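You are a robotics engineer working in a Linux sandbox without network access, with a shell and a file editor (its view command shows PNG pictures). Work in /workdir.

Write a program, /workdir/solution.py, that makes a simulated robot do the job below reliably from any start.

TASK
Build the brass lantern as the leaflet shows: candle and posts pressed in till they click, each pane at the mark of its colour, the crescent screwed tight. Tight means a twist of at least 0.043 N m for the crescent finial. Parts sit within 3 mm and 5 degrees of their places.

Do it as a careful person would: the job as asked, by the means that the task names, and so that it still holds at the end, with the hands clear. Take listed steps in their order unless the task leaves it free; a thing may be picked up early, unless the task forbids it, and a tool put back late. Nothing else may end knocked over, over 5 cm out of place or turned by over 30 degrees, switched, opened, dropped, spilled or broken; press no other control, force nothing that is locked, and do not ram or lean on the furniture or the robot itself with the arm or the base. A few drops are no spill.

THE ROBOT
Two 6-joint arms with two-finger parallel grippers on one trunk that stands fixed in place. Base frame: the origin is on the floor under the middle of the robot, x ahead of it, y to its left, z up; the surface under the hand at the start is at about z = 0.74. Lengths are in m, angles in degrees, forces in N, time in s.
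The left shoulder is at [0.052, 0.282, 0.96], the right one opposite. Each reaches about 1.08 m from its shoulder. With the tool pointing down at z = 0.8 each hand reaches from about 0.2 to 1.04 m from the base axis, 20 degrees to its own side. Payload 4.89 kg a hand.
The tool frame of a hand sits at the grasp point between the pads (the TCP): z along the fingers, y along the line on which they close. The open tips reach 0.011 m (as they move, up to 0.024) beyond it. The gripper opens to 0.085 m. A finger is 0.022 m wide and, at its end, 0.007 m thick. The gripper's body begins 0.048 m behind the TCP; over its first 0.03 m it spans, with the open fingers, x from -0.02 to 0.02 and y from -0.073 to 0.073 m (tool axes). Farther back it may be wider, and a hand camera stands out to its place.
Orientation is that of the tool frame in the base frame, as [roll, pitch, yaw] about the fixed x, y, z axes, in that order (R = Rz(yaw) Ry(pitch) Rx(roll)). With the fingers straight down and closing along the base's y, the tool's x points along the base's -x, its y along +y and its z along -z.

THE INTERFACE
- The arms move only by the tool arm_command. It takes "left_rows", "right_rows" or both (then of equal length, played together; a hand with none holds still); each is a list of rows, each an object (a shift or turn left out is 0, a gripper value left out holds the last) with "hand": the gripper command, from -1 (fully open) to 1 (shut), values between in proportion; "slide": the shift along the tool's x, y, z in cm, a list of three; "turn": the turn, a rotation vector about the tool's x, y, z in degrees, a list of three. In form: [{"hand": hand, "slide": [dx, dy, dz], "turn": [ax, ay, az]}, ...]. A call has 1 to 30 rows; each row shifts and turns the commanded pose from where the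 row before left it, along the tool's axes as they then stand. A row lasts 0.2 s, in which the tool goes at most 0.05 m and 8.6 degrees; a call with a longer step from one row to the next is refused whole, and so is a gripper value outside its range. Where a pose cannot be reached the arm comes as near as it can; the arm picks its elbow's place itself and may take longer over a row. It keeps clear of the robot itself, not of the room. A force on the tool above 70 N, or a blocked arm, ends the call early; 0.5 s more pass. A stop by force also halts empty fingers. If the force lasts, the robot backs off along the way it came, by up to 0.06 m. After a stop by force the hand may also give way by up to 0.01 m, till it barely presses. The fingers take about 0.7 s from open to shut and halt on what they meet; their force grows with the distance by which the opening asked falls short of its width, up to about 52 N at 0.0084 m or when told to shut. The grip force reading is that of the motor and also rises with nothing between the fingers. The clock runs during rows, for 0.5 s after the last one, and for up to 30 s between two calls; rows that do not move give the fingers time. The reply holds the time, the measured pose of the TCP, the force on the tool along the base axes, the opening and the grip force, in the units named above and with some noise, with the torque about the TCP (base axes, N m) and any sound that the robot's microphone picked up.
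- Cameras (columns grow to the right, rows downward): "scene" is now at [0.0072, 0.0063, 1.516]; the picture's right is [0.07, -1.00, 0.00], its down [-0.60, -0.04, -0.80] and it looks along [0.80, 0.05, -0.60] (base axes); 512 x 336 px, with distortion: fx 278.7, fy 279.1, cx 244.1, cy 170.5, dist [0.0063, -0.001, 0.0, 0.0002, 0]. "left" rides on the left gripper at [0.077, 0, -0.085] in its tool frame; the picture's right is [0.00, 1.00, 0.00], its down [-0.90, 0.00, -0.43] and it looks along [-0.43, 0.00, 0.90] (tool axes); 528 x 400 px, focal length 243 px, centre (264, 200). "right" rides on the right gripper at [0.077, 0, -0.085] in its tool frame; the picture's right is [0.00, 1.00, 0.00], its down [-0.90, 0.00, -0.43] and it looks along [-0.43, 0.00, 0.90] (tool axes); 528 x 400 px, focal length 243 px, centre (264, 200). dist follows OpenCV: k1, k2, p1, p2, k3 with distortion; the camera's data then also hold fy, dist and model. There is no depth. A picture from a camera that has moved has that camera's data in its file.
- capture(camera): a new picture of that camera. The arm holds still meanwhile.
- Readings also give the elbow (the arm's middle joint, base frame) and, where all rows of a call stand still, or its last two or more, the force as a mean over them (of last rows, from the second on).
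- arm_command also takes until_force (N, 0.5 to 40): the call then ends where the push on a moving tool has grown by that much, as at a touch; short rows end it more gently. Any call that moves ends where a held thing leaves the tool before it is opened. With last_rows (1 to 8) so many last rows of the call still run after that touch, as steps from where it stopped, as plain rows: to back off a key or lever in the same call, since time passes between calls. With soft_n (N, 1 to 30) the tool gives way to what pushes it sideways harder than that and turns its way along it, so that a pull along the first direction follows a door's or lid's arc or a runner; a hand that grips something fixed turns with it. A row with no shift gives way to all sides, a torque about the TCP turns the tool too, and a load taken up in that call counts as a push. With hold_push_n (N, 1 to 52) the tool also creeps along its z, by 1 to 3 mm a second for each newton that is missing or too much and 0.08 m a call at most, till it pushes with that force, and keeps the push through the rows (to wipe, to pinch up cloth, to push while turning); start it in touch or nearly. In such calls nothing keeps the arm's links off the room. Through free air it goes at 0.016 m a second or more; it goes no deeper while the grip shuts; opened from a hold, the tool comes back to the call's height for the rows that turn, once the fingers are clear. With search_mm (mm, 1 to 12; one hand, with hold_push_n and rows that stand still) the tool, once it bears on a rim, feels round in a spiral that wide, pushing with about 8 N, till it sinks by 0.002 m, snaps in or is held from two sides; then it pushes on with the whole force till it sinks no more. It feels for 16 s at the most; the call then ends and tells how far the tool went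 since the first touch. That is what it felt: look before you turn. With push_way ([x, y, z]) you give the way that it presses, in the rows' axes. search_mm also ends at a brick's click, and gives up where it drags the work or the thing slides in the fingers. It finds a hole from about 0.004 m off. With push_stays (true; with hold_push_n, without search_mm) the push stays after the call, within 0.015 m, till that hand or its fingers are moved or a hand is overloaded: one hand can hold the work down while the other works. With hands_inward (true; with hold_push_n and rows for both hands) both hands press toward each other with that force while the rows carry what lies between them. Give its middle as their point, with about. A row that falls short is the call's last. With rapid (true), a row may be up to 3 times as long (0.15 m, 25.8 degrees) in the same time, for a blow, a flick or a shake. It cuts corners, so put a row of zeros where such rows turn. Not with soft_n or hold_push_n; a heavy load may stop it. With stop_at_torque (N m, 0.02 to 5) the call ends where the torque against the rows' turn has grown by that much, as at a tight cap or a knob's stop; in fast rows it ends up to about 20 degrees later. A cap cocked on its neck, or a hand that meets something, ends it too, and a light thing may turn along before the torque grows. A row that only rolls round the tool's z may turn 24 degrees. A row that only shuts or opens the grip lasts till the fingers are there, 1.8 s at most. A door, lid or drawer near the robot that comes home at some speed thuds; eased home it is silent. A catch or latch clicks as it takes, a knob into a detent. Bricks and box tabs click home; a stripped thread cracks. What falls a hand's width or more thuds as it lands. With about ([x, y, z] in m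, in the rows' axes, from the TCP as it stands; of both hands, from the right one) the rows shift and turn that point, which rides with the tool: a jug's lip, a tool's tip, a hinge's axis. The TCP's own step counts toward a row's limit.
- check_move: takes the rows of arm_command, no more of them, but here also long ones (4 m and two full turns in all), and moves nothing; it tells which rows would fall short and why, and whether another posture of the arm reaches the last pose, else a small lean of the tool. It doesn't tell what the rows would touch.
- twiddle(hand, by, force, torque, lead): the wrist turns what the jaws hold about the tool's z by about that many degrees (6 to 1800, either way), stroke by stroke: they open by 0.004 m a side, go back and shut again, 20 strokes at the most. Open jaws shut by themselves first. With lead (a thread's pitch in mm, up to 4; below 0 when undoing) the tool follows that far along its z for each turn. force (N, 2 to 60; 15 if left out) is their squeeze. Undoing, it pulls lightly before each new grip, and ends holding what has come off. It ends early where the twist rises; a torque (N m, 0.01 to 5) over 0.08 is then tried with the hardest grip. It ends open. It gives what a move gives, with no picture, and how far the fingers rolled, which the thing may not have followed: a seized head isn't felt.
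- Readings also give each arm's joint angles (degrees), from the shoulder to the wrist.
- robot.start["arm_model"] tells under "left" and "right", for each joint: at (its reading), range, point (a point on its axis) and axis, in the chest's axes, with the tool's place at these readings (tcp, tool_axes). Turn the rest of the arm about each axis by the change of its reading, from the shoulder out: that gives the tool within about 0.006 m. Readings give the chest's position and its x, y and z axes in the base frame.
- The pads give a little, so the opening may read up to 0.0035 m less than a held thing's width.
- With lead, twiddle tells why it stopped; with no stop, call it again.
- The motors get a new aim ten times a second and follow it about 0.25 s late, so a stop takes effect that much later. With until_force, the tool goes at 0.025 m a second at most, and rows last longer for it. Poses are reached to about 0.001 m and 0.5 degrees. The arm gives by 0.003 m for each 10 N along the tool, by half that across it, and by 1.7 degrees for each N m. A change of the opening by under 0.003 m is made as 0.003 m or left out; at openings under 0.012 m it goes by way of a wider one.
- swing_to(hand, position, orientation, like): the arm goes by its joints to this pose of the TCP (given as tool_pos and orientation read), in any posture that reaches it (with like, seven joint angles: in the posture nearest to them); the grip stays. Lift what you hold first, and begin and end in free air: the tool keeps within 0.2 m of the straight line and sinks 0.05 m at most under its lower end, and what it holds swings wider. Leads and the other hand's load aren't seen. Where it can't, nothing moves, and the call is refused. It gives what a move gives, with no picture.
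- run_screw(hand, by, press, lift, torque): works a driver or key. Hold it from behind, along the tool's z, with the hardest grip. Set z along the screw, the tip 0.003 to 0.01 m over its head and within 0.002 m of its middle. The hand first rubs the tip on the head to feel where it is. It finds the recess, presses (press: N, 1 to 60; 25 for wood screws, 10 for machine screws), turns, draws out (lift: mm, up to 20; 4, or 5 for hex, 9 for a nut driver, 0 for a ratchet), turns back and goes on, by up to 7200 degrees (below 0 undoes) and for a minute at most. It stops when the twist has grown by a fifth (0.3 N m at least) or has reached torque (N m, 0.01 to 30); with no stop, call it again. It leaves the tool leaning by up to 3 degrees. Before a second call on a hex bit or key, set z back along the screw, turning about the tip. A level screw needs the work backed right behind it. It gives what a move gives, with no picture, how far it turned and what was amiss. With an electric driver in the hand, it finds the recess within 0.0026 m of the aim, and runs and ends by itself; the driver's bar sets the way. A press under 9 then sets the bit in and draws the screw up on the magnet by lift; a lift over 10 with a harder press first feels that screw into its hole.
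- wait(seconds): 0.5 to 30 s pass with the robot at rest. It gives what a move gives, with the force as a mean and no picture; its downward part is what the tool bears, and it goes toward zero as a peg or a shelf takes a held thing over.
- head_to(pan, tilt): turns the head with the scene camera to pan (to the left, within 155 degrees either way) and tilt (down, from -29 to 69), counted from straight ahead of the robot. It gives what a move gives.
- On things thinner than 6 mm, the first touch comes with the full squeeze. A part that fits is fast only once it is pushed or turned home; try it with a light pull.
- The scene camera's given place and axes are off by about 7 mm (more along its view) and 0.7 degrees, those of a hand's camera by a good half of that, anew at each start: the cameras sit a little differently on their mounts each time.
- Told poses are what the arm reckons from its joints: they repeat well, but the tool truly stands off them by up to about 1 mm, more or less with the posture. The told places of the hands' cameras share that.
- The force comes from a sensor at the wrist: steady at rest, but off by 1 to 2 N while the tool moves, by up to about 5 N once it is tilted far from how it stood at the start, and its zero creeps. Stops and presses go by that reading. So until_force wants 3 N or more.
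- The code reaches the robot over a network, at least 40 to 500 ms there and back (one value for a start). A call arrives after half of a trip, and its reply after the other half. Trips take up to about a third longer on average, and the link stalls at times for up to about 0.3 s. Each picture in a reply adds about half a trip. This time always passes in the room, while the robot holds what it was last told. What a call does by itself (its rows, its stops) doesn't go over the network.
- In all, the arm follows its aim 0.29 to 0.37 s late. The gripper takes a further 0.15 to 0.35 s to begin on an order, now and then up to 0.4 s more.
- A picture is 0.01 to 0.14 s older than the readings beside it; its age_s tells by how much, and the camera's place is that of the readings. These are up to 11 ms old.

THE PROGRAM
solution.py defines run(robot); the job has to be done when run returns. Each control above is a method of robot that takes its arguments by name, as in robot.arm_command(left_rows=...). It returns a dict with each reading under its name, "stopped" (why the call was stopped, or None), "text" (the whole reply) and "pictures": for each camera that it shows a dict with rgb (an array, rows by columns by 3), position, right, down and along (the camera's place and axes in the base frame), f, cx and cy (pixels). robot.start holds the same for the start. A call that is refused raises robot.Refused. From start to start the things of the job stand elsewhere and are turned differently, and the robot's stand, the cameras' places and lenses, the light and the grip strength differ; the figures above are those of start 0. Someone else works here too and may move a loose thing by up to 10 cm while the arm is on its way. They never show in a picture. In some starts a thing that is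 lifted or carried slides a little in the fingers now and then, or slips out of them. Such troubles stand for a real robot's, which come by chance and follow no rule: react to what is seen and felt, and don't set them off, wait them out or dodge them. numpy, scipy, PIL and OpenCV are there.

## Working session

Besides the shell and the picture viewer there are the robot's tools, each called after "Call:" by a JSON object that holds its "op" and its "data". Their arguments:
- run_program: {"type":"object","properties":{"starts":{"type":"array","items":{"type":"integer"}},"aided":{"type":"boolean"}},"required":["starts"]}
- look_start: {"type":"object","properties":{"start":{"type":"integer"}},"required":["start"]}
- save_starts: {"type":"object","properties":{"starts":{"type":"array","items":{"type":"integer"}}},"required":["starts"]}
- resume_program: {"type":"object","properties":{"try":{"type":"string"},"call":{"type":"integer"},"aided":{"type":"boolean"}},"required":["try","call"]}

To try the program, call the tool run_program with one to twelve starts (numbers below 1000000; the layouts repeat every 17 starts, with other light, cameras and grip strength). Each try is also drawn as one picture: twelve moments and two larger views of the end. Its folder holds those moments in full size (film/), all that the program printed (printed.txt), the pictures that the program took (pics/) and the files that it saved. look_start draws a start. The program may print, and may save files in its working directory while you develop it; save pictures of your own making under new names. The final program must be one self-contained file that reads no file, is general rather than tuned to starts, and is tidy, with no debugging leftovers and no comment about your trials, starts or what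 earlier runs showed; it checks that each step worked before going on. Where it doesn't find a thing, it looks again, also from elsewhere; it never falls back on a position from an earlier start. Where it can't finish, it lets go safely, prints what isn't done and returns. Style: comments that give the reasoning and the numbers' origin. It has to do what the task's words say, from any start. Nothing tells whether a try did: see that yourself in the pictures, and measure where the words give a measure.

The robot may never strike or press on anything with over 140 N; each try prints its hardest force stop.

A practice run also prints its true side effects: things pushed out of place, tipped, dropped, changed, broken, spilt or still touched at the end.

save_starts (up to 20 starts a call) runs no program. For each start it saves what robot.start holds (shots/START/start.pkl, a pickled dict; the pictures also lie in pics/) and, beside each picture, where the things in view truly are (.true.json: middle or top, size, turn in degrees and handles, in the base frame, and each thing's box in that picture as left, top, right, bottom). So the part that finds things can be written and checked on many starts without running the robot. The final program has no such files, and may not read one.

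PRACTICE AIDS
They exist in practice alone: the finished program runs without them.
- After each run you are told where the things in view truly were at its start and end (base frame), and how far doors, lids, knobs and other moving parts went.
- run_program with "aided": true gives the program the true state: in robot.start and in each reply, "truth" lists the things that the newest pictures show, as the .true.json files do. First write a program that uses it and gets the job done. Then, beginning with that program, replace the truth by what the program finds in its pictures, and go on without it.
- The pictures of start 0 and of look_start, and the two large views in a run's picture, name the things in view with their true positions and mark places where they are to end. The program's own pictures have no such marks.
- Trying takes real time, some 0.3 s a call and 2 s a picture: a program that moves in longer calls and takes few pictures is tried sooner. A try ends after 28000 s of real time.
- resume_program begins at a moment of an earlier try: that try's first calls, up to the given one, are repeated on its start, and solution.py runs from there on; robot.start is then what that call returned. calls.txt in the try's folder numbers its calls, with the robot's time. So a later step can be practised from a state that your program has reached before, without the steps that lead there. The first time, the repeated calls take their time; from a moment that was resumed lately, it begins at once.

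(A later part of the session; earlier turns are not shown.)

```bash
cd /workdir && cat src/c_vision.py
```

```text
# ---------------------------------------------------------------------------------------------
# Seeing: colours, outlines, and fitting the solids to them
# ---------------------------------------------------------------------------------------------

FOCAL, CENTRE = 243.0, np.array([264.0, 200.0])  # the hand cameras, from the task
MOUNT = shift(0.077, 0, -0.085) @ turn("y", -25.5) @ turn("z", 90)  # camera axes: right, down, along


def ramp(value, none, full):
    return np.clip((value - none) / (full - none), 0, 1)


def hues(rgb):
    """Log ratios red to green and blue to green, which shade hardly changes. The 8 calms dark pixels."""
    logs = np.log(np.float32(rgb) + 8)
    return logs[..., 0] - logs[..., 1], logs[..., 2] - logs[..., 1]


class Eye:
    """What is particular to one hand camera: how it sits on the tool and its colour cast."""

    def __init__(self, rgb):
        self.mount = MOUNT
        u, v = hues(rgb)
        cloth = (u + v < -0.25) & (u < -0.05) & (v < 0) & (rgb[..., 1] > 40)
        self.cloth_hue = (np.median(u[cloth]), np.median(v[cloth])) if cloth.mean() > 0.05 else (-0.22, -0.21)

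    def true_hues(self, rgb):
        """Hues counted from the cloth's, which takes the colour cast out: grey then lies at (0.22, 0.2),
        wood near (0.5, -0.2), brass from (0.3, -0.2) to (0.7, -2)."""
        u, v = hues(rgb)
        return u - self.cloth_hue[0], v - self.cloth_hue[1]

    def likeness(self, rgb):
        """For each stuff and pixel, 0 to 1."""
        (u, v), light = self.true_hues(rgb), np.float32(rgb.max(-1))
        warm, lit = u - v, ramp(light, 25, 45)
        cloth = (ramp(abs(warm), 0.3, 0.15) * ramp(u + v, 0.36, 0.24) * ramp(u + v, -0.9, -0.6)
                 * ramp(light, 10, 22) * ramp(light, 215, 190))
        red = ramp(u + 0.4 * v, 0.5, 0.75) * lit
        green = ramp(u + v, -0.35, -0.6) * ramp(u, 0.15, -0.05) * lit
        blue = ramp(v, 0.3, 0.48) * lit
        yellow = ramp(warm, 0.25, 0.55) * ramp(u, -0.05, 0.15) * (1 - 0.8 * red)
        woody = ramp(u + 0.4 * v, 0.26, 0.36) * ramp(v, -1.2, -0.8)
        brass = np.maximum(yellow * (1 - 0.7 * woody), 0.8 * ramp(light, 220, 245) * (1 - woody))  # it may glare white
        white = ramp(u, 0.1, 0.18) * ramp(warm, 0.8, 0.55) * ramp(light, 45, 80) * (1 - blue)
        return np.stack([cloth, brass, yellow * woody, white, red, green, blue, np.max([red, green, blue], 0)]).astype(np.float32)


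def sample(image, pixels):
    """The image at fractional pixels (an array ... x 2 with two leading axes); 0 outside."""
    return cv2.remap(image, np.ascontiguousarray(pixels, np.float32), None, cv2.INTER_LINEAR)


def viewpoint(point, heading, tilt, distance):
    """The tool pose whose camera looks at a point; the tool is tilted from straight down toward the heading."""
    return (shift(*point) @ turn("z", heading) @ turn("y", -tilt) @ DOWN
            @ shift(*-carry(MOUNT, [0, 0, distance])))


class Sight:
    """What a camera would see from a tool pose, given the robot's bulk."""

    SIZE = np.array([528, 400])

    def __init__(self, eye, tool, balls):
        self.eye, self.tool, self.balls = eye, tool, balls
        self.robot_depth = self._robot_depth()

    @property
    def camera(self):
        return self.tool @ self.eye.mount

    def _robot_depth(self):
        depth = np.full(self.SIZE[::-1], np.inf, np.float32)
        centres = carry(inverse(self.camera), self.balls[:, :3])
        for k in np.argsort(-centres[:, 2]):
            centre, radius = centres[k], self.balls[k, 3] + 1.5 * MM
            if centre[2] > 1.3 * radius:
                scale = FOCAL / centre[2]
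                stretch = np.linalg.norm(centre) / centre[2]
                cv2.ellipse(depth, (tuple(centre[:2] * scale + CENTRE), (2 * radius * scale * stretch, 2 * radius * scale),
                                    np.degrees(np.arctan2(centre[1], centre[0]))), float(centre[2] - radius), -1)
        return depth

    def project(self, points, camera=None):
        """Pixels and depths of points in the base frame."""
        local = carry(inverse(self.camera if camera is None else camera), points)
        return local[..., :2] / np.maximum(local[..., 2:], 1e-3) * FOCAL + CENTRE, local[..., 2]

    def shows(self, pixels, depth, border=4):
        """Whether points lie in the picture and in front of the robot."""
        index = np.clip(pixels, 0, self.SIZE - 1).astype(int)
        inside = np.all((pixels > border) & (pixels < self.SIZE - 1 - border), -1) & (depth > 0.05)
        return inside & (self.robot_depth[index[..., 1], index[..., 0]] > depth)

    def uncovered(self, things):
        """A mask of the pixels that none of the things takes up."""
        mask = np.ones(self.SIZE[::-1], np.uint8)
        for thing in things:
            for corners in thing.shape.pieces:
                pixels, depth = self.project(carry(thing.frame, corners))
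                if depth.min() > 0.03:
                    cv2.fillConvexPoly(mask, cv2.convexHull(pixels.round().astype(np.int32)), 0)
        return mask

    def cast(self, things, pixels, camera=None):
        """Depth, stuff and index of the first of the things at each pixel."""
        camera = self.camera if camera is None else camera
        rays = np.c_[(pixels - CENTRE) / FOCAL, np.ones(len(pixels))]
        depth, stuff, owner = np.full(len(rays), np.inf), np.full(len(rays), CLOTH), np.full(len(rays), -1)
        for index, thing in enumerate(things):
            local = inverse(thing.frame) @ camera
            hit, hit_stuff = thing.shape.cast(local[:3, 3], rays @ local[:3, :3].T)
            first = hit < depth
            depth[first], stuff[first], owner[first] = hit[first], hit_stuff[first], index
        return depth, stuff, owner


class View(Sight):
    """A sight with its picture."""

    def __init__(self, eye, tool, balls, rgb):
        super().__init__(eye, tool, balls)
        self.rgb = cv2.GaussianBlur(np.uint8(rgb), (0, 0), 0.6)

    def rgb_at(self, points, things=()):
        """The colours at those points that the robot and the things don't hide."""
        pixels, depth = self.project(points)
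        seen = self.shows(pixels, depth) & (self.cast(things, pixels)[0] > depth - 6 * MM) & (depth < 0.55)
        index = pixels[seen].round().astype(int)
        return self.rgb[index[:, 1], index[:, 0]]

    def belies(self, thing):
        """Whether bare cloth shows where the thing should be."""
        cloth = self.eye.likeness(self.rgb_at(carry(thing.frame, thing.shape.core)))[CLOTH]
        return len(cloth) > 0.5 * len(thing.shape.core) and cloth.mean() > 0.45


class Outline:
    """Points on a thing's edges at which this view should show a change of stuff."""

    def __init__(self, view, camera, thing, things):
        shape, local = thing.shape, inverse(thing.frame) @ camera
        start, end, one, other = shape.edges.transpose(1, 0, 2)
        facing = [((local[:3, 3] - start) * normal).sum(1) > 0 for normal in (one, other)]
        rim = facing[0] != facing[1]
        start, end, outward, stuff = start[rim], end[rim], (one + other)[rim], shape.stuffs[shape.edge_piece[rim]]

        def project(points):
            return view.project(points, local)

        # One point to every 3 pixels; the golden ratio spreads the remainders over short edges.
        lengths = np.minimum(np.linalg.norm(project(end)[0] - project(start)[0], axis=1), 300)
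        counts = (lengths / 3 + np.arange(len(lengths)) * 0.618 % 1).astype(int)
        edge = np.repeat(np.arange(len(counts)), counts)
        share = (np.arange(len(edge)) - (np.cumsum(counts) - counts)[edge] + 0.5) / counts[edge]
        points = start[edge] + share[:, None] * (end - start)[edge]
        pixels, depth = project(points)
        run = project(points + 0.01 * (end - start)[edge])[0] - pixels
        normals = run[:, ::-1] * [1, -1] / (np.linalg.norm(run, axis=1, keepdims=True) + 1e-12)
        normals *= np.sign(((project(points + 1e-4 * outward[edge])[0] - pixels) * normals).sum(1))[:, None]
        keep = view.shows(pixels + 2 * normals, depth) & view.shows(pixels - 2 * normals, depth)
        points, pixels, depth, normals, stuff = points[keep], pixels[keep], depth[keep], normals[keep], stuff[edge][keep]
        probes = np.vstack([pixels + offset * normals for offset in (-1.2, 0.3, 1.8)])
        hit, hit_stuff, owner = (a.reshape(3, -1) for a in view.cast(things, probes, camera))
        keep = ((owner[0] == things.index(thing)) & (hit_stuff[0] == stuff) & (hit[1] > depth - 3 * MM)
                & (hit_stuff[1] != stuff) & (hit_stuff[2] != stuff) & (hit[2] > depth - 12 * MM))
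        self.thing, self.points, self.pixels, self.normals = thing, points[keep], pixels[keep], normals[keep]
        self.inside, self.outside = stuff[keep], hit_stuff[2][keep]

    def slopes(self, camera, pivot):
        """Where the points show now, and how they move along their normals with a step of the pivot or the camera."""
        world = carry(self.thing.frame, self.points)
        local = carry(inverse(camera), world)
        slope = FOCAL / local[:, 2:] * np.c_[self.normals, -(self.normals * local[:, :2]).sum(1) / local[:, 2]]
        own = slope @ camera[:3, :3].T @ pivot[:3, :3]
        return (local[:, :2] / local[:, 2:] * FOCAL + CENTRE, np.c_[own, np.cross(carry(inverse(pivot), world), own)],
                -np.c_[slope, np.cross(local, slope)])

    def scan(self, view, span):
        """Along each point's normal: offsets (pixels), the colour change there, and how well it suits the edge."""
        offsets = np.arange(-span - 1.5, span + 1.6, 0.5)
        pixels = self.pixels[:, None] + offsets[:, None] * self.normals[:, None]
        rgb, rows = sample(view.rgb, pixels), np.arange(len(pixels))
        like, light = view.eye.likeness(rgb), rgb.mean(-1)
        tone = rgb - 0.8 * light[..., None]  # shiny brass is full of light and dark bands, so mostly the colour counts
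        inside, outside = like[self.inside, rows], like[self.outside, rows]
        outside = np.maximum(outside, 0.6 * (1 - inside))  # the room, the robot or a shadow may lie behind
        change = np.linalg.norm(tone[:, 5:-1] - tone[:, 1:-5], axis=-1)
        contrast = np.tanh(change / (0.3 * light[:, 3:-3] + 10))
        return offsets[3:-3], change, contrast * (0.15 + 0.85 * inside[:, :-6]) * (0.15 + 0.85 * outside[:, 6:])


def best_slide(scans, normals, span):
    """The shift in the picture that lays the most points on suitable edges."""
    offsets, suit = scans[0][0], np.vstack([scan[2] for scan in scans])
    steps = np.arange(-int(span), int(span) + 1)
    slides = np.array([(a, b) for a in steps for b in steps if np.hypot(a, b) <= span])
    index = ((slides @ normals.T - offsets[0]) * 2).round().astype(int).clip(0, len(offsets) - 1)
    score = suit[np.arange(len(normals)), index].sum(1)
    return slides[np.argmax(score * (1 - 0.2 * (slides ** 2).sum(1) / span ** 2))]


def pick_edges(scan, expected, width):
    """The best edge near the expected offset for each point, to a fraction of a pixel, and its weight."""
    offsets, change, suit = scan
    best = (suit * np.exp(-0.5 * ((offsets - expected[:, None]) / width) ** 2)).argmax(1)
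    near = change * (abs(offsets - offsets[best][:, None]) < 1.6)
    peak = np.maximum(near - 0.6 * near.max(1, keepdims=True), 0) + 1e-9 * (near > 0)
    return peak @ offsets / (peak.sum(1) + 1e-12), ramp(suit[np.arange(len(best)), best], 0.12, 0.5)


class Guess:
    """Things that move as one, and by how much they may be off: mm along and degrees about the axes of a pivot."""

    def __init__(self, things, spread, pivot=None):
        self.things, self.frames = things, [thing.frame for thing in things]
        self.pivot = shift(*things[0].middle) if pivot is None else pivot
        self.spread = np.r_[np.array(spread[:3]) * MM, np.radians(spread[3:])] + 1e-6
        self.points = 0  # after a fit: how many outline points should show,
        self.support = 0.0  # and which share of them lies on an edge

    @property
    def merit(self):
        """For choosing between fits to the same views. A quarter of the points find some edge by chance."""
        return self.points * (self.support - 0.25)

    def place(self, step):
        move = nudged(self.pivot, step) @ inverse(self.pivot)
        for thing, frame in zip(self.things, self.frames):
            thing.frame = move @ frame

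    def undo(self):
        self.place(np.zeros(6))


def fit(guesses, views, things, span=8, mount_spread=(0, 0), view_spread=None):
    """Moves the guesses until their outlines lie on the pictures' edges (robust least squares).

    span is how far off they may appear, in pixels. With mount_spread (mm, degrees) the cameras' seats are
    fitted too. view_spread gives for each view by how many mm its told pose may be off."""
    def spread(mm, degrees):
        return np.repeat([mm * MM, np.radians(degrees)], 3) + 1e-6

    eyes = list(dict.fromkeys(view.eye for view in views))
    mounts = [eye.mount for eye in eyes]
    view_spread = [0.5] * len(views) if view_spread is None else view_spread
    spreads = np.array([guess.spread for guess in guesses] + [spread(*mount_spread)] * len(eyes)
                       + [spread(mm, 0.1 * mm) for mm in view_spread])
    steps = np.zeros_like(spreads)

    def camera(v):
        e = eyes.index(views[v].eye)
        return nudged(views[v].tool @ nudged(mounts[e], steps[len(guesses) + e]), steps[v - len(views)])

    for stage, width in enumerate((3, 2, 1.3, 1)):
        reach = span if stage == 0 else span / 2 if stage == 1 else 0
        matches = []
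        for g, guess in enumerate(guesses):
            for v, view in enumerate(views):
                outlines = [Outline(view, camera(v), thing, things) for thing in guess.things]
                outlines = [outline for outline in outlines if len(outline.points)]
                if not outlines:
                    continue
                scans = [outline.scan(view, np.ceil(reach + 2 * width)) for outline in outlines]
                normals = np.vstack([outline.normals for outline in outlines])
                slide = best_slide(scans, normals, reach) if reach and len(normals) > 15 else np.zeros(2)
                for outline, scan in zip(outlines, scans):
                    offset, weight = pick_edges(scan, outline.normals @ slide, width)
                    matches.append((g, v, outline, outline.pixels + offset[:, None] * outline.normals, weight))
        for softness in (4 * width, width, 0.6 * width, 0.6 * width):
            hessian = np.diag(spreads.ravel() ** -2.0)
            gradient = steps.ravel() * spreads.ravel() ** -2.0
            tally = np.zeros((len(guesses), 2))
            for g, v, outline, found, weight in matches:
                pixels, by_thing, by_camera = outline.slopes(camera(v), nudged(guesses[g].pivot, steps[g]))
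                miss = ((pixels - found) * outline.normals).sum(1)
                jacobian = np.c_[by_thing, by_camera, by_camera]
                blocks = [g, len(guesses) + eyes.index(views[v].eye), len(steps) - len(views) + v]
                columns = (6 * np.array(blocks)[:, None] + np.arange(6)).ravel()
                trust = weight / (1 + (miss / softness) ** 2)  # one point counts as good to about a pixel
                hessian[np.ix_(columns, columns)] += jacobian.T @ (jacobian * trust[:, None])
                gradient[columns] += jacobian.T @ (miss * trust)
                tally[g] += len(miss), weight @ ramp(abs(miss), 1.8, 0.8)
            steps -= np.linalg.solve(hessian, gradient).reshape(-1, 6)
            for guess, step in zip(guesses, steps):
                guess.place(step)
    for guess, (points, agreeing) in zip(guesses, tally):
        guess.points, guess.support = int(points), agreeing / max(points, 1)
    if mount_spread[0]:
        for e, eye in enumerate(eyes):
            eye.mount = nudged(mounts[e], steps[len(guesses) + e])


def evidence(sight, thing, things):
    """What a picture from here would tell of a thing's pose: its share of a fit's normal equations."""
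    slopes = Outline(sight, sight.camera, thing, things).slopes(sight.camera, thing.frame)[1]
    return slopes.T @ slopes


def vagueness(known, thing):
    """By how many mm a thing's foot stays in doubt, given the sum of the evidence."""
    variance = np.diag(np.linalg.inv(known + np.diag(np.repeat([3 * MM, np.radians(4)], 3) ** -2.0)))
    rim = 0 if thing.period == ROUND else thing.shape.corners[:, 0].max()
    return np.sqrt(variance @ np.array([1, 1, 0.5, 0.03, 0.03, rim]) ** 2) / MM


class TableMap:
    """The views laid over the table at chosen heights. A surface looks alike in all views at its own height,
    and a place is empty if any view sees the cloth through it."""

    CELL, LAYER, PAD = 3 * MM, 8 * MM, 50
    XS, YS = np.arange(0.45, 1.3, CELL), np.arange(-0.7, 0.7, CELL)  # all that the arms can reach

    def __init__(self, views, known):
        self.views, self.known, self.layers = views, known, {}
        self.free = [view.uncovered(known) for view in views]

    def layer(self, level):
        """Each stuff's mean likeness over the views, 0 to 255; for the cloth the greatest."""
        if level not in self.layers:
            points = np.stack(np.broadcast_arrays(self.XS[:, None], self.YS, TABLE + level * self.LAYER), -1)
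            total, count = np.zeros((len(STUFFS), *points.shape[:2]), np.float32), 0
            for view, free in zip(self.views, self.free):
                pixels, depth = view.project(points)
                shown = view.shows(pixels, depth) & (depth < 0.65) & (sample(free, pixels) > 0)
                like = view.eye.likeness(sample(view.rgb, pixels)[shown])
                total[CLOTH, shown] = np.maximum(total[CLOTH, shown], like[CLOTH])
                total[1:, shown] += like[1:]
                count = count + shown
            total[1:] /= np.maximum(count, min(2, len(self.views)))
            self.layers[level] = np.pad(np.uint8(255 * total), ((0, 0), (self.PAD,) * 2, (self.PAD,) * 2))
        return self.layers[level]

    def bare(self):
        """The cells where cloth was seen."""
        return self.layer(0)[CLOTH, self.PAD:-self.PAD, self.PAD:-self.PAD] > 127

    def distance_to_edge(self):
        """For each cell, how far it lies inside the table's edge."""
        cloth = cv2.morphologyEx(self.bare().astype(np.uint8), cv2.MORPH_OPEN, np.ones((9, 9)))
        top = cv2.fillConvexPoly(np.zeros_like(cloth), cv2.convexHull(cv2.findNonZero(cloth)), 1)
        return cv2.distanceTransform(np.pad(top, 1), cv2.DIST_L2, 5)[1:-1, 1:-1] * self.CELL

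    def backdrop(self, things):
        """Points on a fence round all at the back that is neither cloth nor a part: the leaflet and the wall.
        The leaflet is an A3 card that leans back by 15 degrees or more."""
        other = ~self.bare() & (self.distance_to(things) > 0.03) & (self.XS[:, None] > 0.95)
        other = cv2.morphologyEx(other.astype(np.uint8), cv2.MORPH_OPEN, np.ones((15, 15)))
        i, j = np.nonzero(other > cv2.erode(other, np.ones((3, 3))))
        return np.vstack([np.c_[self.XS[i] + 0.27 * up, self.YS[j], np.full(len(i), TABLE + up)]
                          for up in np.arange(0, 0.3, 0.01)])

    @classmethod
    def cells(cls, points):
        """The indices of the cells nearest to some points."""
        return tuple(((points[..., k] - axis[0]) / cls.CELL).round().astype(int).clip(0, len(axis) - 1)
                     for k, axis in enumerate((cls.XS, cls.YS)))

    @classmethod
    def distance_to(cls, things):
        """For each cell, how far it lies from the nearest of the things, seen from above."""
        free = np.ones((len(cls.XS), len(cls.YS)), np.uint8)
        for thing in things:
            free[cls.cells(carry(thing.frame, thing.shape.skin))] = 0
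        return cv2.distanceTransform(free, cv2.DIST_L2, 5) * cls.CELL

    def search(self, layout, period):
        """The best few (score, pose on the table) for a layout, a list of (shape, pose over the table).
        period is the turn after which it looks the same."""
        probes, yaws = self._probes(layout), np.arange(0, period, 6 if layout[0][0].radius > 0.04 else 12)
        scores = np.ones((len(yaws), len(self.XS), len(self.YS)), np.float32)
        scores[:, self.distance_to(self.known) < 6 * MM] = 0
        for yaw, score in zip(yaws, scores):
            for stuff, points in probes.items():
                cells = (carry(turn("z", yaw), points) / [self.CELL, self.CELL, self.LAYER]).round().astype(int)
                total = np.zeros(score.shape, np.uint16)
                for i, j, level in cells:
                    total += self.layer(level)[stuff, i + self.PAD:, j + self.PAD:][:len(self.XS), :len(self.YS)]
                score *= (np.float32(total) / 255 / len(cells)) ** (2 if stuff == CLOTH else 1 / (len(probes) - 1))
        peaks = []
        for _ in range(6):
            k, i, j = np.unravel_index(scores.argmax(), scores.shape)
            peaks.append((scores[k, i, j], on_table(self.XS[i], self.YS[j], yaws[k])))
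            # The map tells a turn badly, so other turns at the same place stay in the running.
            alike = abs((yaws - yaws[k] + period / 2) % period - period / 2) < 17
            scores[alike, max(i - 8, 0):i + 9, max(j - 8, 0):j + 9] = 0
        return [(score, spot) for score, spot in peaks if score > max(0.1, 0.6 * peaks[0][0])]

    @staticmethod
    def _probes(layout):
        """For each stuff, some points of it that show from above; for the cloth, a margin round the layout."""
        pick = np.random.default_rng(0)
        skin = np.vstack([carry(frame, shape.skin) for shape, frame in layout])
        points, stuffs = [], []
        for yaw in range(0, 360, 60):
            origin = carry(turn("z", yaw), [0.25, 0, 0.4])
            rays = pick.choice(skin, 300) - origin
            hits = [shape.cast(carry(inverse(frame), origin), rays @ frame[:3, :3]) for shape, frame in layout]
            depth, stuff = np.array(hits).transpose(1, 0, 2)
            first = (depth.argmin(0), np.arange(len(rays)))
            met = np.isfinite(depth[first])
            points.append(origin + rays[met] * depth[first][met, None])
            stuffs.append(stuff[first][met].astype(int))
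        points, stuffs = np.vstack(points), np.concatenate(stuffs)
        probes = {stuff: pick.choice(points[stuffs == stuff], 50) for stuff in set(stuffs) if (stuffs == stuff).mean() > 0.02}
        around = pick.uniform(skin.min(0) - 0.015, skin.max(0) + 0.015, (4000, 3)) * [1, 1, 0]
        distance = cKDTree(skin[:, :2]).query(around[:, :2])[0]
        return {**probes, CLOTH: around[(distance > 7 * MM) & (distance < 15 * MM)][:50]}


def leaning_poses(thing, views, known):
    """A few poses, at any slant, in which a thing fills what shows its colours and isn't a known thing.
    They are drawn at random round the likeliest points in space, and the best are bred in ever finer steps."""
    signs, dice, core = [], np.random.default_rng(0), thing.shape.core
    for view in views:
        like = view.eye.likeness(view.rgb)
        telling = view.uncovered([other for other in known if WOOD not in other.shape.stuffs]) * np.isinf(view.robot_depth)
        signs.append((like[np.unique(thing.shape.stuffs)].max(0) - like[CLOTH] - 0.6 * like[WOOD]) * telling)

    def sign_at(points):
        total = np.zeros(points.shape[:2])
        for view, sign in zip(views, signs):
            pixels, depth = view.project(points)
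            total += sample(sign, pixels) * (depth > 0.05) * (depth < 0.55)
        return np.where(points[..., 2] > TABLE - 2 * MM, total, -len(views))

    xs, ys = TableMap.XS[::2], TableMap.YS[::2]
    space = np.stack(np.broadcast_arrays(xs[:, None, None], ys[:, None], TABLE + np.arange(0.003, 0.13, 0.006)), -1)
    space = space.reshape(len(xs), -1, 3)
    seeds = space.reshape(-1, 3)[np.argsort(-sign_at(space), None)[:150]]
    probes, turns = dice.choice(core, 60), Rotation.random(20000, dice)
    places = dice.choice(seeds, len(turns)) - turns.apply(dice.choice(core, len(turns)) - thing.shape.middle)
    for step in (6, 4, 3, 2, 1.5, 1):
        points = places[:, None] + (probes - thing.shape.middle) @ turns.as_matrix().transpose(0, 2, 1)
        best = np.argsort(-sign_at(points).mean(1))[:200]
        finds = [pose(places[k], turns[k].as_matrix()) @ shift(*-thing.shape.middle) for k in best]
        parents = np.repeat(best, 20)
        places = places[parents] + dice.normal(0, step * MM, (len(parents), 3))
        turns = Rotation.from_rotvec(dice.normal(0, step * MM / thing.shape.radius, (len(parents), 3))) * turns[parents]
    poses = []
    while finds and len(poses) < 4:
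        poses.append(finds[0])
        filled = cKDTree(carry(finds[0], core))
        finds = [find for find in finds if filled.query(carry(find, probes))[0].max() > 0.012]
    return poses
```

```bash
cd /workdir && cat src/d_cell.py
```

```text
# ---------------------------------------------------------------------------------------------
# Moving: what to keep clear of, a way round it, and the calls to the robot
# ---------------------------------------------------------------------------------------------

ROOMY = 0.04  # a gap that leaves nothing to wish for
TIGHT = 0.008  # the least gap on a journey: the arm follows late and cuts corners a little
ROW_SLIDE, ROW_TURN = 0.045, 8.0  # just under the most that a row may take
ABOVE_ALL = TABLE + 0.135  # no loose part stands higher than a post in its rack
GIVE_ALONG, GIVE_ACROSS = 0.3 * MM, 0.15 * MM  # how far the arm gives for each N, from the task
NOTHING = np.zeros((0, 3))
STILL = [{}] * 3  # rows after which the force is told as a mean


def jaw_row(opening):
    return {"hand": 1 - 2 * opening / FULL_OPENING}


class NoWay(Trouble):
    """No clear way was found, and nothing has moved."""


class Arm:
    def __init__(self, name, side, start):
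        self.name, self.side, self.eye = name, side, Eye(start["pictures"][name]["rgb"])
        self.home = shift(0.55, -0.34 * side, 1.02) @ DOWN  # out of the other's way and above all things
        self.retreat = shift(0.46, -0.42 * side, 1.1) @ DOWN  # still farther out of it
        self.other = None
        self.load = None  # the thing that it holds
        self.gripped = self.in_hand = None  # the load's pose in the tool frame: at the grip, and as last measured
        self.read(start)

    def read(self, reply):
        axes = Rotation.from_euler("xyz", reply[self.name + "_orientation"], degrees=True).as_matrix()
        self.tool, self.opening = pose(reply[self.name + "_tool_pos"], axes), reply[self.name + "_width"]
        self.force, self.torque = np.array(reply[self.name + "_ft_force"]), np.array(reply[self.name + "_ft_torque"])
        self.joints = joints_for(self.side, self.tool)
        self.roll = self.side * self.joints[5]  # the wrist's turn, counted about the tool's z
        if self.load:
            self.load.frame = self.tool @ self.in_hand

    def hold(self, thing):
        self.load, thing.on = thing, None
        self.gripped = self.in_hand = inverse(self.tool) @ thing.frame

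    def reaches(self, tool):
        return within_reach(joints_for(self.side, tool))

    def balls(self, tool=None, opening=None):
        return arm_balls(self.side, self.joints if tool is None else joints_for(self.side, tool), opening or self.opening)[1]

    def cargo(self):
        """Points on the load, in the tool frame."""
        return carry(self.in_hand, self.load.shape.coarse_skin) if self.load else NOTHING

    def effort(self, tool):
        """Roughly how far it is to a pose, in m; a turn of the wrist takes as long as 0.3 m for each radian."""
        turns = np.radians(joints_for(self.side, tool) - self.joints)[3:]
        return np.hypot(np.linalg.norm(tool[:3, 3] - self.tool[:3, 3]), 0.3 * np.linalg.norm(turns))


def padded(balls):
    """The bigger a ball, the less exactly it follows the arm."""
    return np.c_[balls[:, :3], balls[:, 3] + 0.2 * np.maximum(balls[:, 3] - 4.5 * MM, 0)]


class Space:
    """What one arm has to keep clear of: table, room, things, and the other arm if its balls are given."""

    def __init__(self, cell, arm, spared=(), beside=None):
        things = [thing for thing in cell.things if thing is not arm.load and thing not in spared]
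        self.tree = cKDTree(np.vstack([cell.backdrop] + [carry(thing.frame, thing.shape.skin) for thing in things]))
        self.arm, self.floor, self.beside = arm, cell.floor, None if beside is None else padded(beside)
        now = padded(arm.balls())
        self.width = max(cell.half_width, (abs(now[:, 1]) + now[:, 3]).max())
        if arm.load:  # a post that topples reaches 0.11 m, and may roll on
            self.hazards = 2 * ramp(TableMap.distance_to(things), 0.11, 0) + 2 * ramp(cell.to_edge, 0.2, 0.05)

    def risk(self, tool):
        """How badly a slip could end here: hardly at all low over open cloth, worse high up or near things or the edge."""
        if not self.arm.load:
            return 0
        corners = carry(tool @ self.arm.in_hand, self.arm.load.shape.corners)
        return self.hazards[TableMap.cells(corners.mean(0))] + (corners[:, 2].min() - TABLE) / 0.1

    def gap(self, joints, opening, cargo=NOTHING):
        """The least gap round the arm and its cargo, up to ROOMY."""
        tool, balls = arm_balls(self.arm.side, joints, opening)
        balls = np.vstack([padded(balls), np.c_[carry(tool, cargo), np.full(len(cargo), MM)]])
        centres, radii = balls[:, :3], balls[:, 3]
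        gaps = [ROOMY, (centres[:, 2] - radii)[centres[:, 0] > 0.25].min(initial=9) - self.floor,
                self.width + TIGHT - (abs(centres[:, 1]) + radii).max()]
        for some in (radii < 0.02, radii >= 0.02):
            distance = self.tree.query(centres[some], distance_upper_bound=ROOMY + radii[some].max())[0]
            gaps.append((distance - radii[some]).min())
        if self.beside is not None:
            gaps.append(gap_between(balls, self.beside, ROOMY))
        return min(gaps)

    def gap_at(self, tools, opening, cargo=NOTHING):
        """The least gap over some tool poses; far below zero if one is out of reach."""
        postures = [joints_for(self.arm.side, tool) for tool in tools]
        return min(self.gap(joints, opening, cargo) for joints in postures) if all(map(within_reach, postures)) else -1


def line(start, end, pace, turn_pace=ROW_TURN):
    """Poses along the straight line after start, no farther apart than the paces."""
    distance, angle = apart(start, end)
    count, step = int(max(distance / pace, angle / turn_pace)) + 1, step_between(start, end)
    return [nudged(start, step * (k + 1) / count) for k in range(count)]


def waypoints(arm, goal, scatter):
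    """Joint angles by way of which a journey may go: above, behind and beside its ends, and some at random.
    With a load there are low ones too, in rings round the ends and the middle."""
    tools, dice = [arm.home], np.random.default_rng(0)
    for end in (arm.tool, goal):
        inward = (shoulder(arm.side) - end[:3, 3]) * [1, 1, 0]
        inward /= np.linalg.norm(inward)
        for rise in (0.04, 0.11, 0.2):
            raised = (shift(*(rise * UP + pull * inward)) @ end for pull in np.arange(0, 0.2, 0.02))
            tools.append(next(filter(arm.reaches, raised), end))
        tools += [end @ shift(z=-0.08), shift(*(0.03 * UP + 0.13 * inward)) @ end, pose(arm.home[:3, 3], end[:3, :3])]
        tools += [nudged(shift(z=0.08) @ end, dice.normal(0, [0.08] * 3 + [0.3] * 3)) for _ in range(scatter)]
    for share, radius in ((0, 0.08), (0, 0.17), (0.5, 0.15), (0.5, 0.28), (1, 0.1), (1, 0.2)) if arm.load else ():
        tool = nudged(arm.tool, share * step_between(arm.tool, goal))
        drop = carry(tool, arm.cargo())[:, 2].min() - TABLE - ROOMY
        tools += [shift(*carry(turn("z", heading), [radius, 0, -drop])) @ tool for heading in range(0, 360, 45)]
    return [joints_for(arm.side, tool) for tool in tools if arm.reaches(tool)]


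def route(space, goal, scatter):
    """Tool poses along a short, roomy and safe way to the goal, or None. The legs are straight in the joints' angles,
    so they stay within reach; they are tested only as the search (A*) comes to need them."""
    arm, opening, cargo = space.arm, space.arm.opening, space.arm.cargo()
    nodes = [arm.joints, joints_for(arm.side, goal)]
    ends = [(tool, space.gap(joints, opening, cargo)) for tool, joints in zip((arm.tool, goal), nodes)]
    if not arm.reaches(goal) or ends[1][1] < 0:
        return None
    nodes += [joints for joints in waypoints(arm, goal, scatter) if space.gap(joints, opening, cargo) > TIGHT]

    def between(a, b, share):
        return nodes[a] + share * (nodes[b] - nodes[a])

    @lru_cache(None)
    def span(a, b):
        """A leg's length, and the same weighted with the risk."""
        tools = [skeleton(arm.side, between(a, b, share))[0] for share in np.linspace(0, 1, 9 if arm.load else 4)]
        steps = [np.hypot(far, 0.3 * np.radians(angle)) + 1e-6 for far, angle in map(apart, tools, tools[1:])]
        return sum(steps), sum(step * (1 + space.risk(tool)) for step, tool in zip(steps, tools[1:]))

    def length(a, b):
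        return span(min(a, b), max(a, b))[0]

    def price(a, b):
        return span(min(a, b), max(a, b))[1]

    def walk(a, b):
        """A leg's cost and poses. The steps are no longer than the gap, so nothing is missed and tight spots are slow."""
        share, cost, tools, gap = 0, price(a, b), [], space.gap(nodes[a], opening, cargo)
        while share < 1:
            step = np.clip(gap, 5 * MM, 0.025 if arm.load else ROOMY)
            share = min(share + step / length(a, b), 1)
            tools.append(skeleton(arm.side, between(a, b, share))[0])
            gap = space.gap(between(a, b, share), opening, cargo)
            if gap < min(TIGHT, *(at_end - 1.5 * MM + 0.1 * apart(end, tools[-1])[0] for end, at_end in ends)):
                return None
            cost += 5 * step * (1 - gap / ROOMY) ** 2
        return cost, tools

    queue, ways = [(0, 0, 0, 0, [])], {}
    while queue:
        _, cost, a, b, tools = heapq.heappop(queue)
        if b in ways:
            continue
        if tools is None:
            leg = walk(a, b)
            if leg:
                heapq.heappush(queue, (cost + leg[0] + length(b, 1), cost + leg[0], a, b, leg[1]))
            continue
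        ways[b] = ways[a] + ways[a][-1:] + tools if b else []  # with a pause at each corner
        if b == 1:
            return ways[b]
        for c in set(range(len(nodes))) - set(ways):
            heapq.heappush(queue, (cost + 0.05 + price(b, c) + length(c, 1), cost + 0.05, b, c, None))
    return None


class Cell:
    """The robot and what is known of the things round it."""

    def __init__(self, robot):
        self.robot = robot
        self.arms = left, right = Arm("left", -1, robot.start), Arm("right", 1, robot.start)
        left.other, right.other = right, left
        self.things, self.heard, self.to_edge = [], [], None
        self.setbacks, self.dice = 0, np.random.default_rng(0)  # how often the present step has failed
        # Until the table has been seen: stay above all parts and short of the leaflet and the side wall.
        self.floor, self.half_width = ABOVE_ALL, 0.59
        self.backdrop = np.array([(1.07 + 0.27 * up, y, TABLE + up)
                                  for y, up in product(np.arange(-0.5, 0.5, 0.01), np.arange(0, 0.3, 0.01))])

    def whim(self):
        """Added to the cost of each choice, so that a step that has failed is not repeated in just the same way."""
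        return 0.15 * self.setbacks * self.dice.random()

    def group(self, thing):
        """A thing with all that stands in it."""
        return [thing] + [other for other in self.things if other.on is thing]

    def holder(self, thing):
        return next((arm for arm in self.arms if arm.load is thing), None)

    def view(self, arm, reply):
        return View(arm.eye, arm.tool, np.vstack([arm.balls(), arm.other.balls()]), reply["pictures"][arm.name]["rgb"])

    def look(self, arm):
        """A new picture. Any thing on the table that it belies is marked for a search."""
        view = self.view(arm, self.robot.capture(camera=arm.name))
        for thing in self.things:
            if not thing.on and not self.holder(thing) and view.belies(thing):
                thing.doubted = True
        return view

    def command(self, arm, rows, **options):
        """Plays rows, and tells whether one of the stops in the options ended them."""
        for first in range(0, len(rows), 30):
            reply = self.robot.arm_command(**{arm.name + "_rows": rows[first:first + 30]}, **options)
            self.heard.append(reply.get("heard") or "")
            for either in self.arms:
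                either.read(reply)
            if reply["stopped"]:
                break
        for either in self.arms:
            if either.load and (either.opening < 2 * MM or either is arm and "left the tool" in (reply["stopped"] or "")):
                thing, either.load = either.load, None
                thing.frame = shift(*thing.middle[:2], TABLE) @ resting(thing.shape, thing.frame)
                thing.doubted = True
                raise Trouble(f"the {thing.name} slipped out of the {either.name} hand")
        if reply["stopped"] and not options:
            for thing in self.things:
                thing.doubted |= not thing.on and not self.holder(thing)
            raise Trouble(f"the {arm.name} arm was stopped: {reply['stopped']}")
        return bool(reply["stopped"])

    def follow(self, arm, tools, settle=False, **options):
        """Moves through tool poses, reckoned from the measured pose so that errors don't add up."""
        rows, last = [], arm.tool
        for tool in tools:
            for ahead in line(last, tool, ROW_SLIDE):
                step, last = step_between(last, ahead), ahead
                rows.append({"slide": (100 * step[:3]).tolist(), "turn": np.degrees(step[3:]).tolist()})
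        return self.command(arm, rows + (STILL if settle else []), **options)

    def glide(self, arm, goal, pace=0.012, **options):
        return self.follow(arm, line(arm.tool, goal, pace, ROW_TURN * pace / ROW_SLIDE * 2), **options)

    def trim(self, arm, goal, point):
        """Brings a point of the tool frame within 0.3 mm of its goal; friction leaves a move short by up to 1 mm."""
        for _ in range(3):
            if np.linalg.norm(carry(arm.tool, point) - carry(goal, point)) > 0.3 * MM:
                self.glide(arm, goal)

    def jaws(self, arm, opening):
        self.command(arm, [jaw_row(opening)])

    def go(self, arm, goal, scatter=0):
        way = route(Space(self, arm, beside=arm.other.balls()), goal, scatter)
        if way:
            self.follow(arm, way)
            if apart(arm.tool, goal)[0] > 0.01:
                raise Trouble(f"the {arm.name} arm fell short of its goal")
        return bool(way)

    def park(self, arm):
        return apart(arm.tool, arm.home)[0] < 0.01 or self.go(arm, arm.home) or self.go(arm, arm.home, 20)

    def travel(self, arm, goal, opening=None):
        """Goes round all things to a pose, with the other arm moved aside if need be, and sets the empty jaws."""
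        if opening and opening < arm.opening - 3 * MM:
            self.jaws(arm, opening)
        if not self.go(arm, goal):
            if not arm.other.load:
                self.park(arm.other)
            if not (self.go(arm, goal) or self.go(arm, goal, 20)
                    or not arm.other.load and self.go(arm.other, arm.other.retreat) and self.go(arm, goal, 20)):
                raise NoWay(f"there is no clear way for the {arm.name} arm")
        if opening and opening > arm.opening + 3 * MM:
            self.jaws(arm, opening)
```

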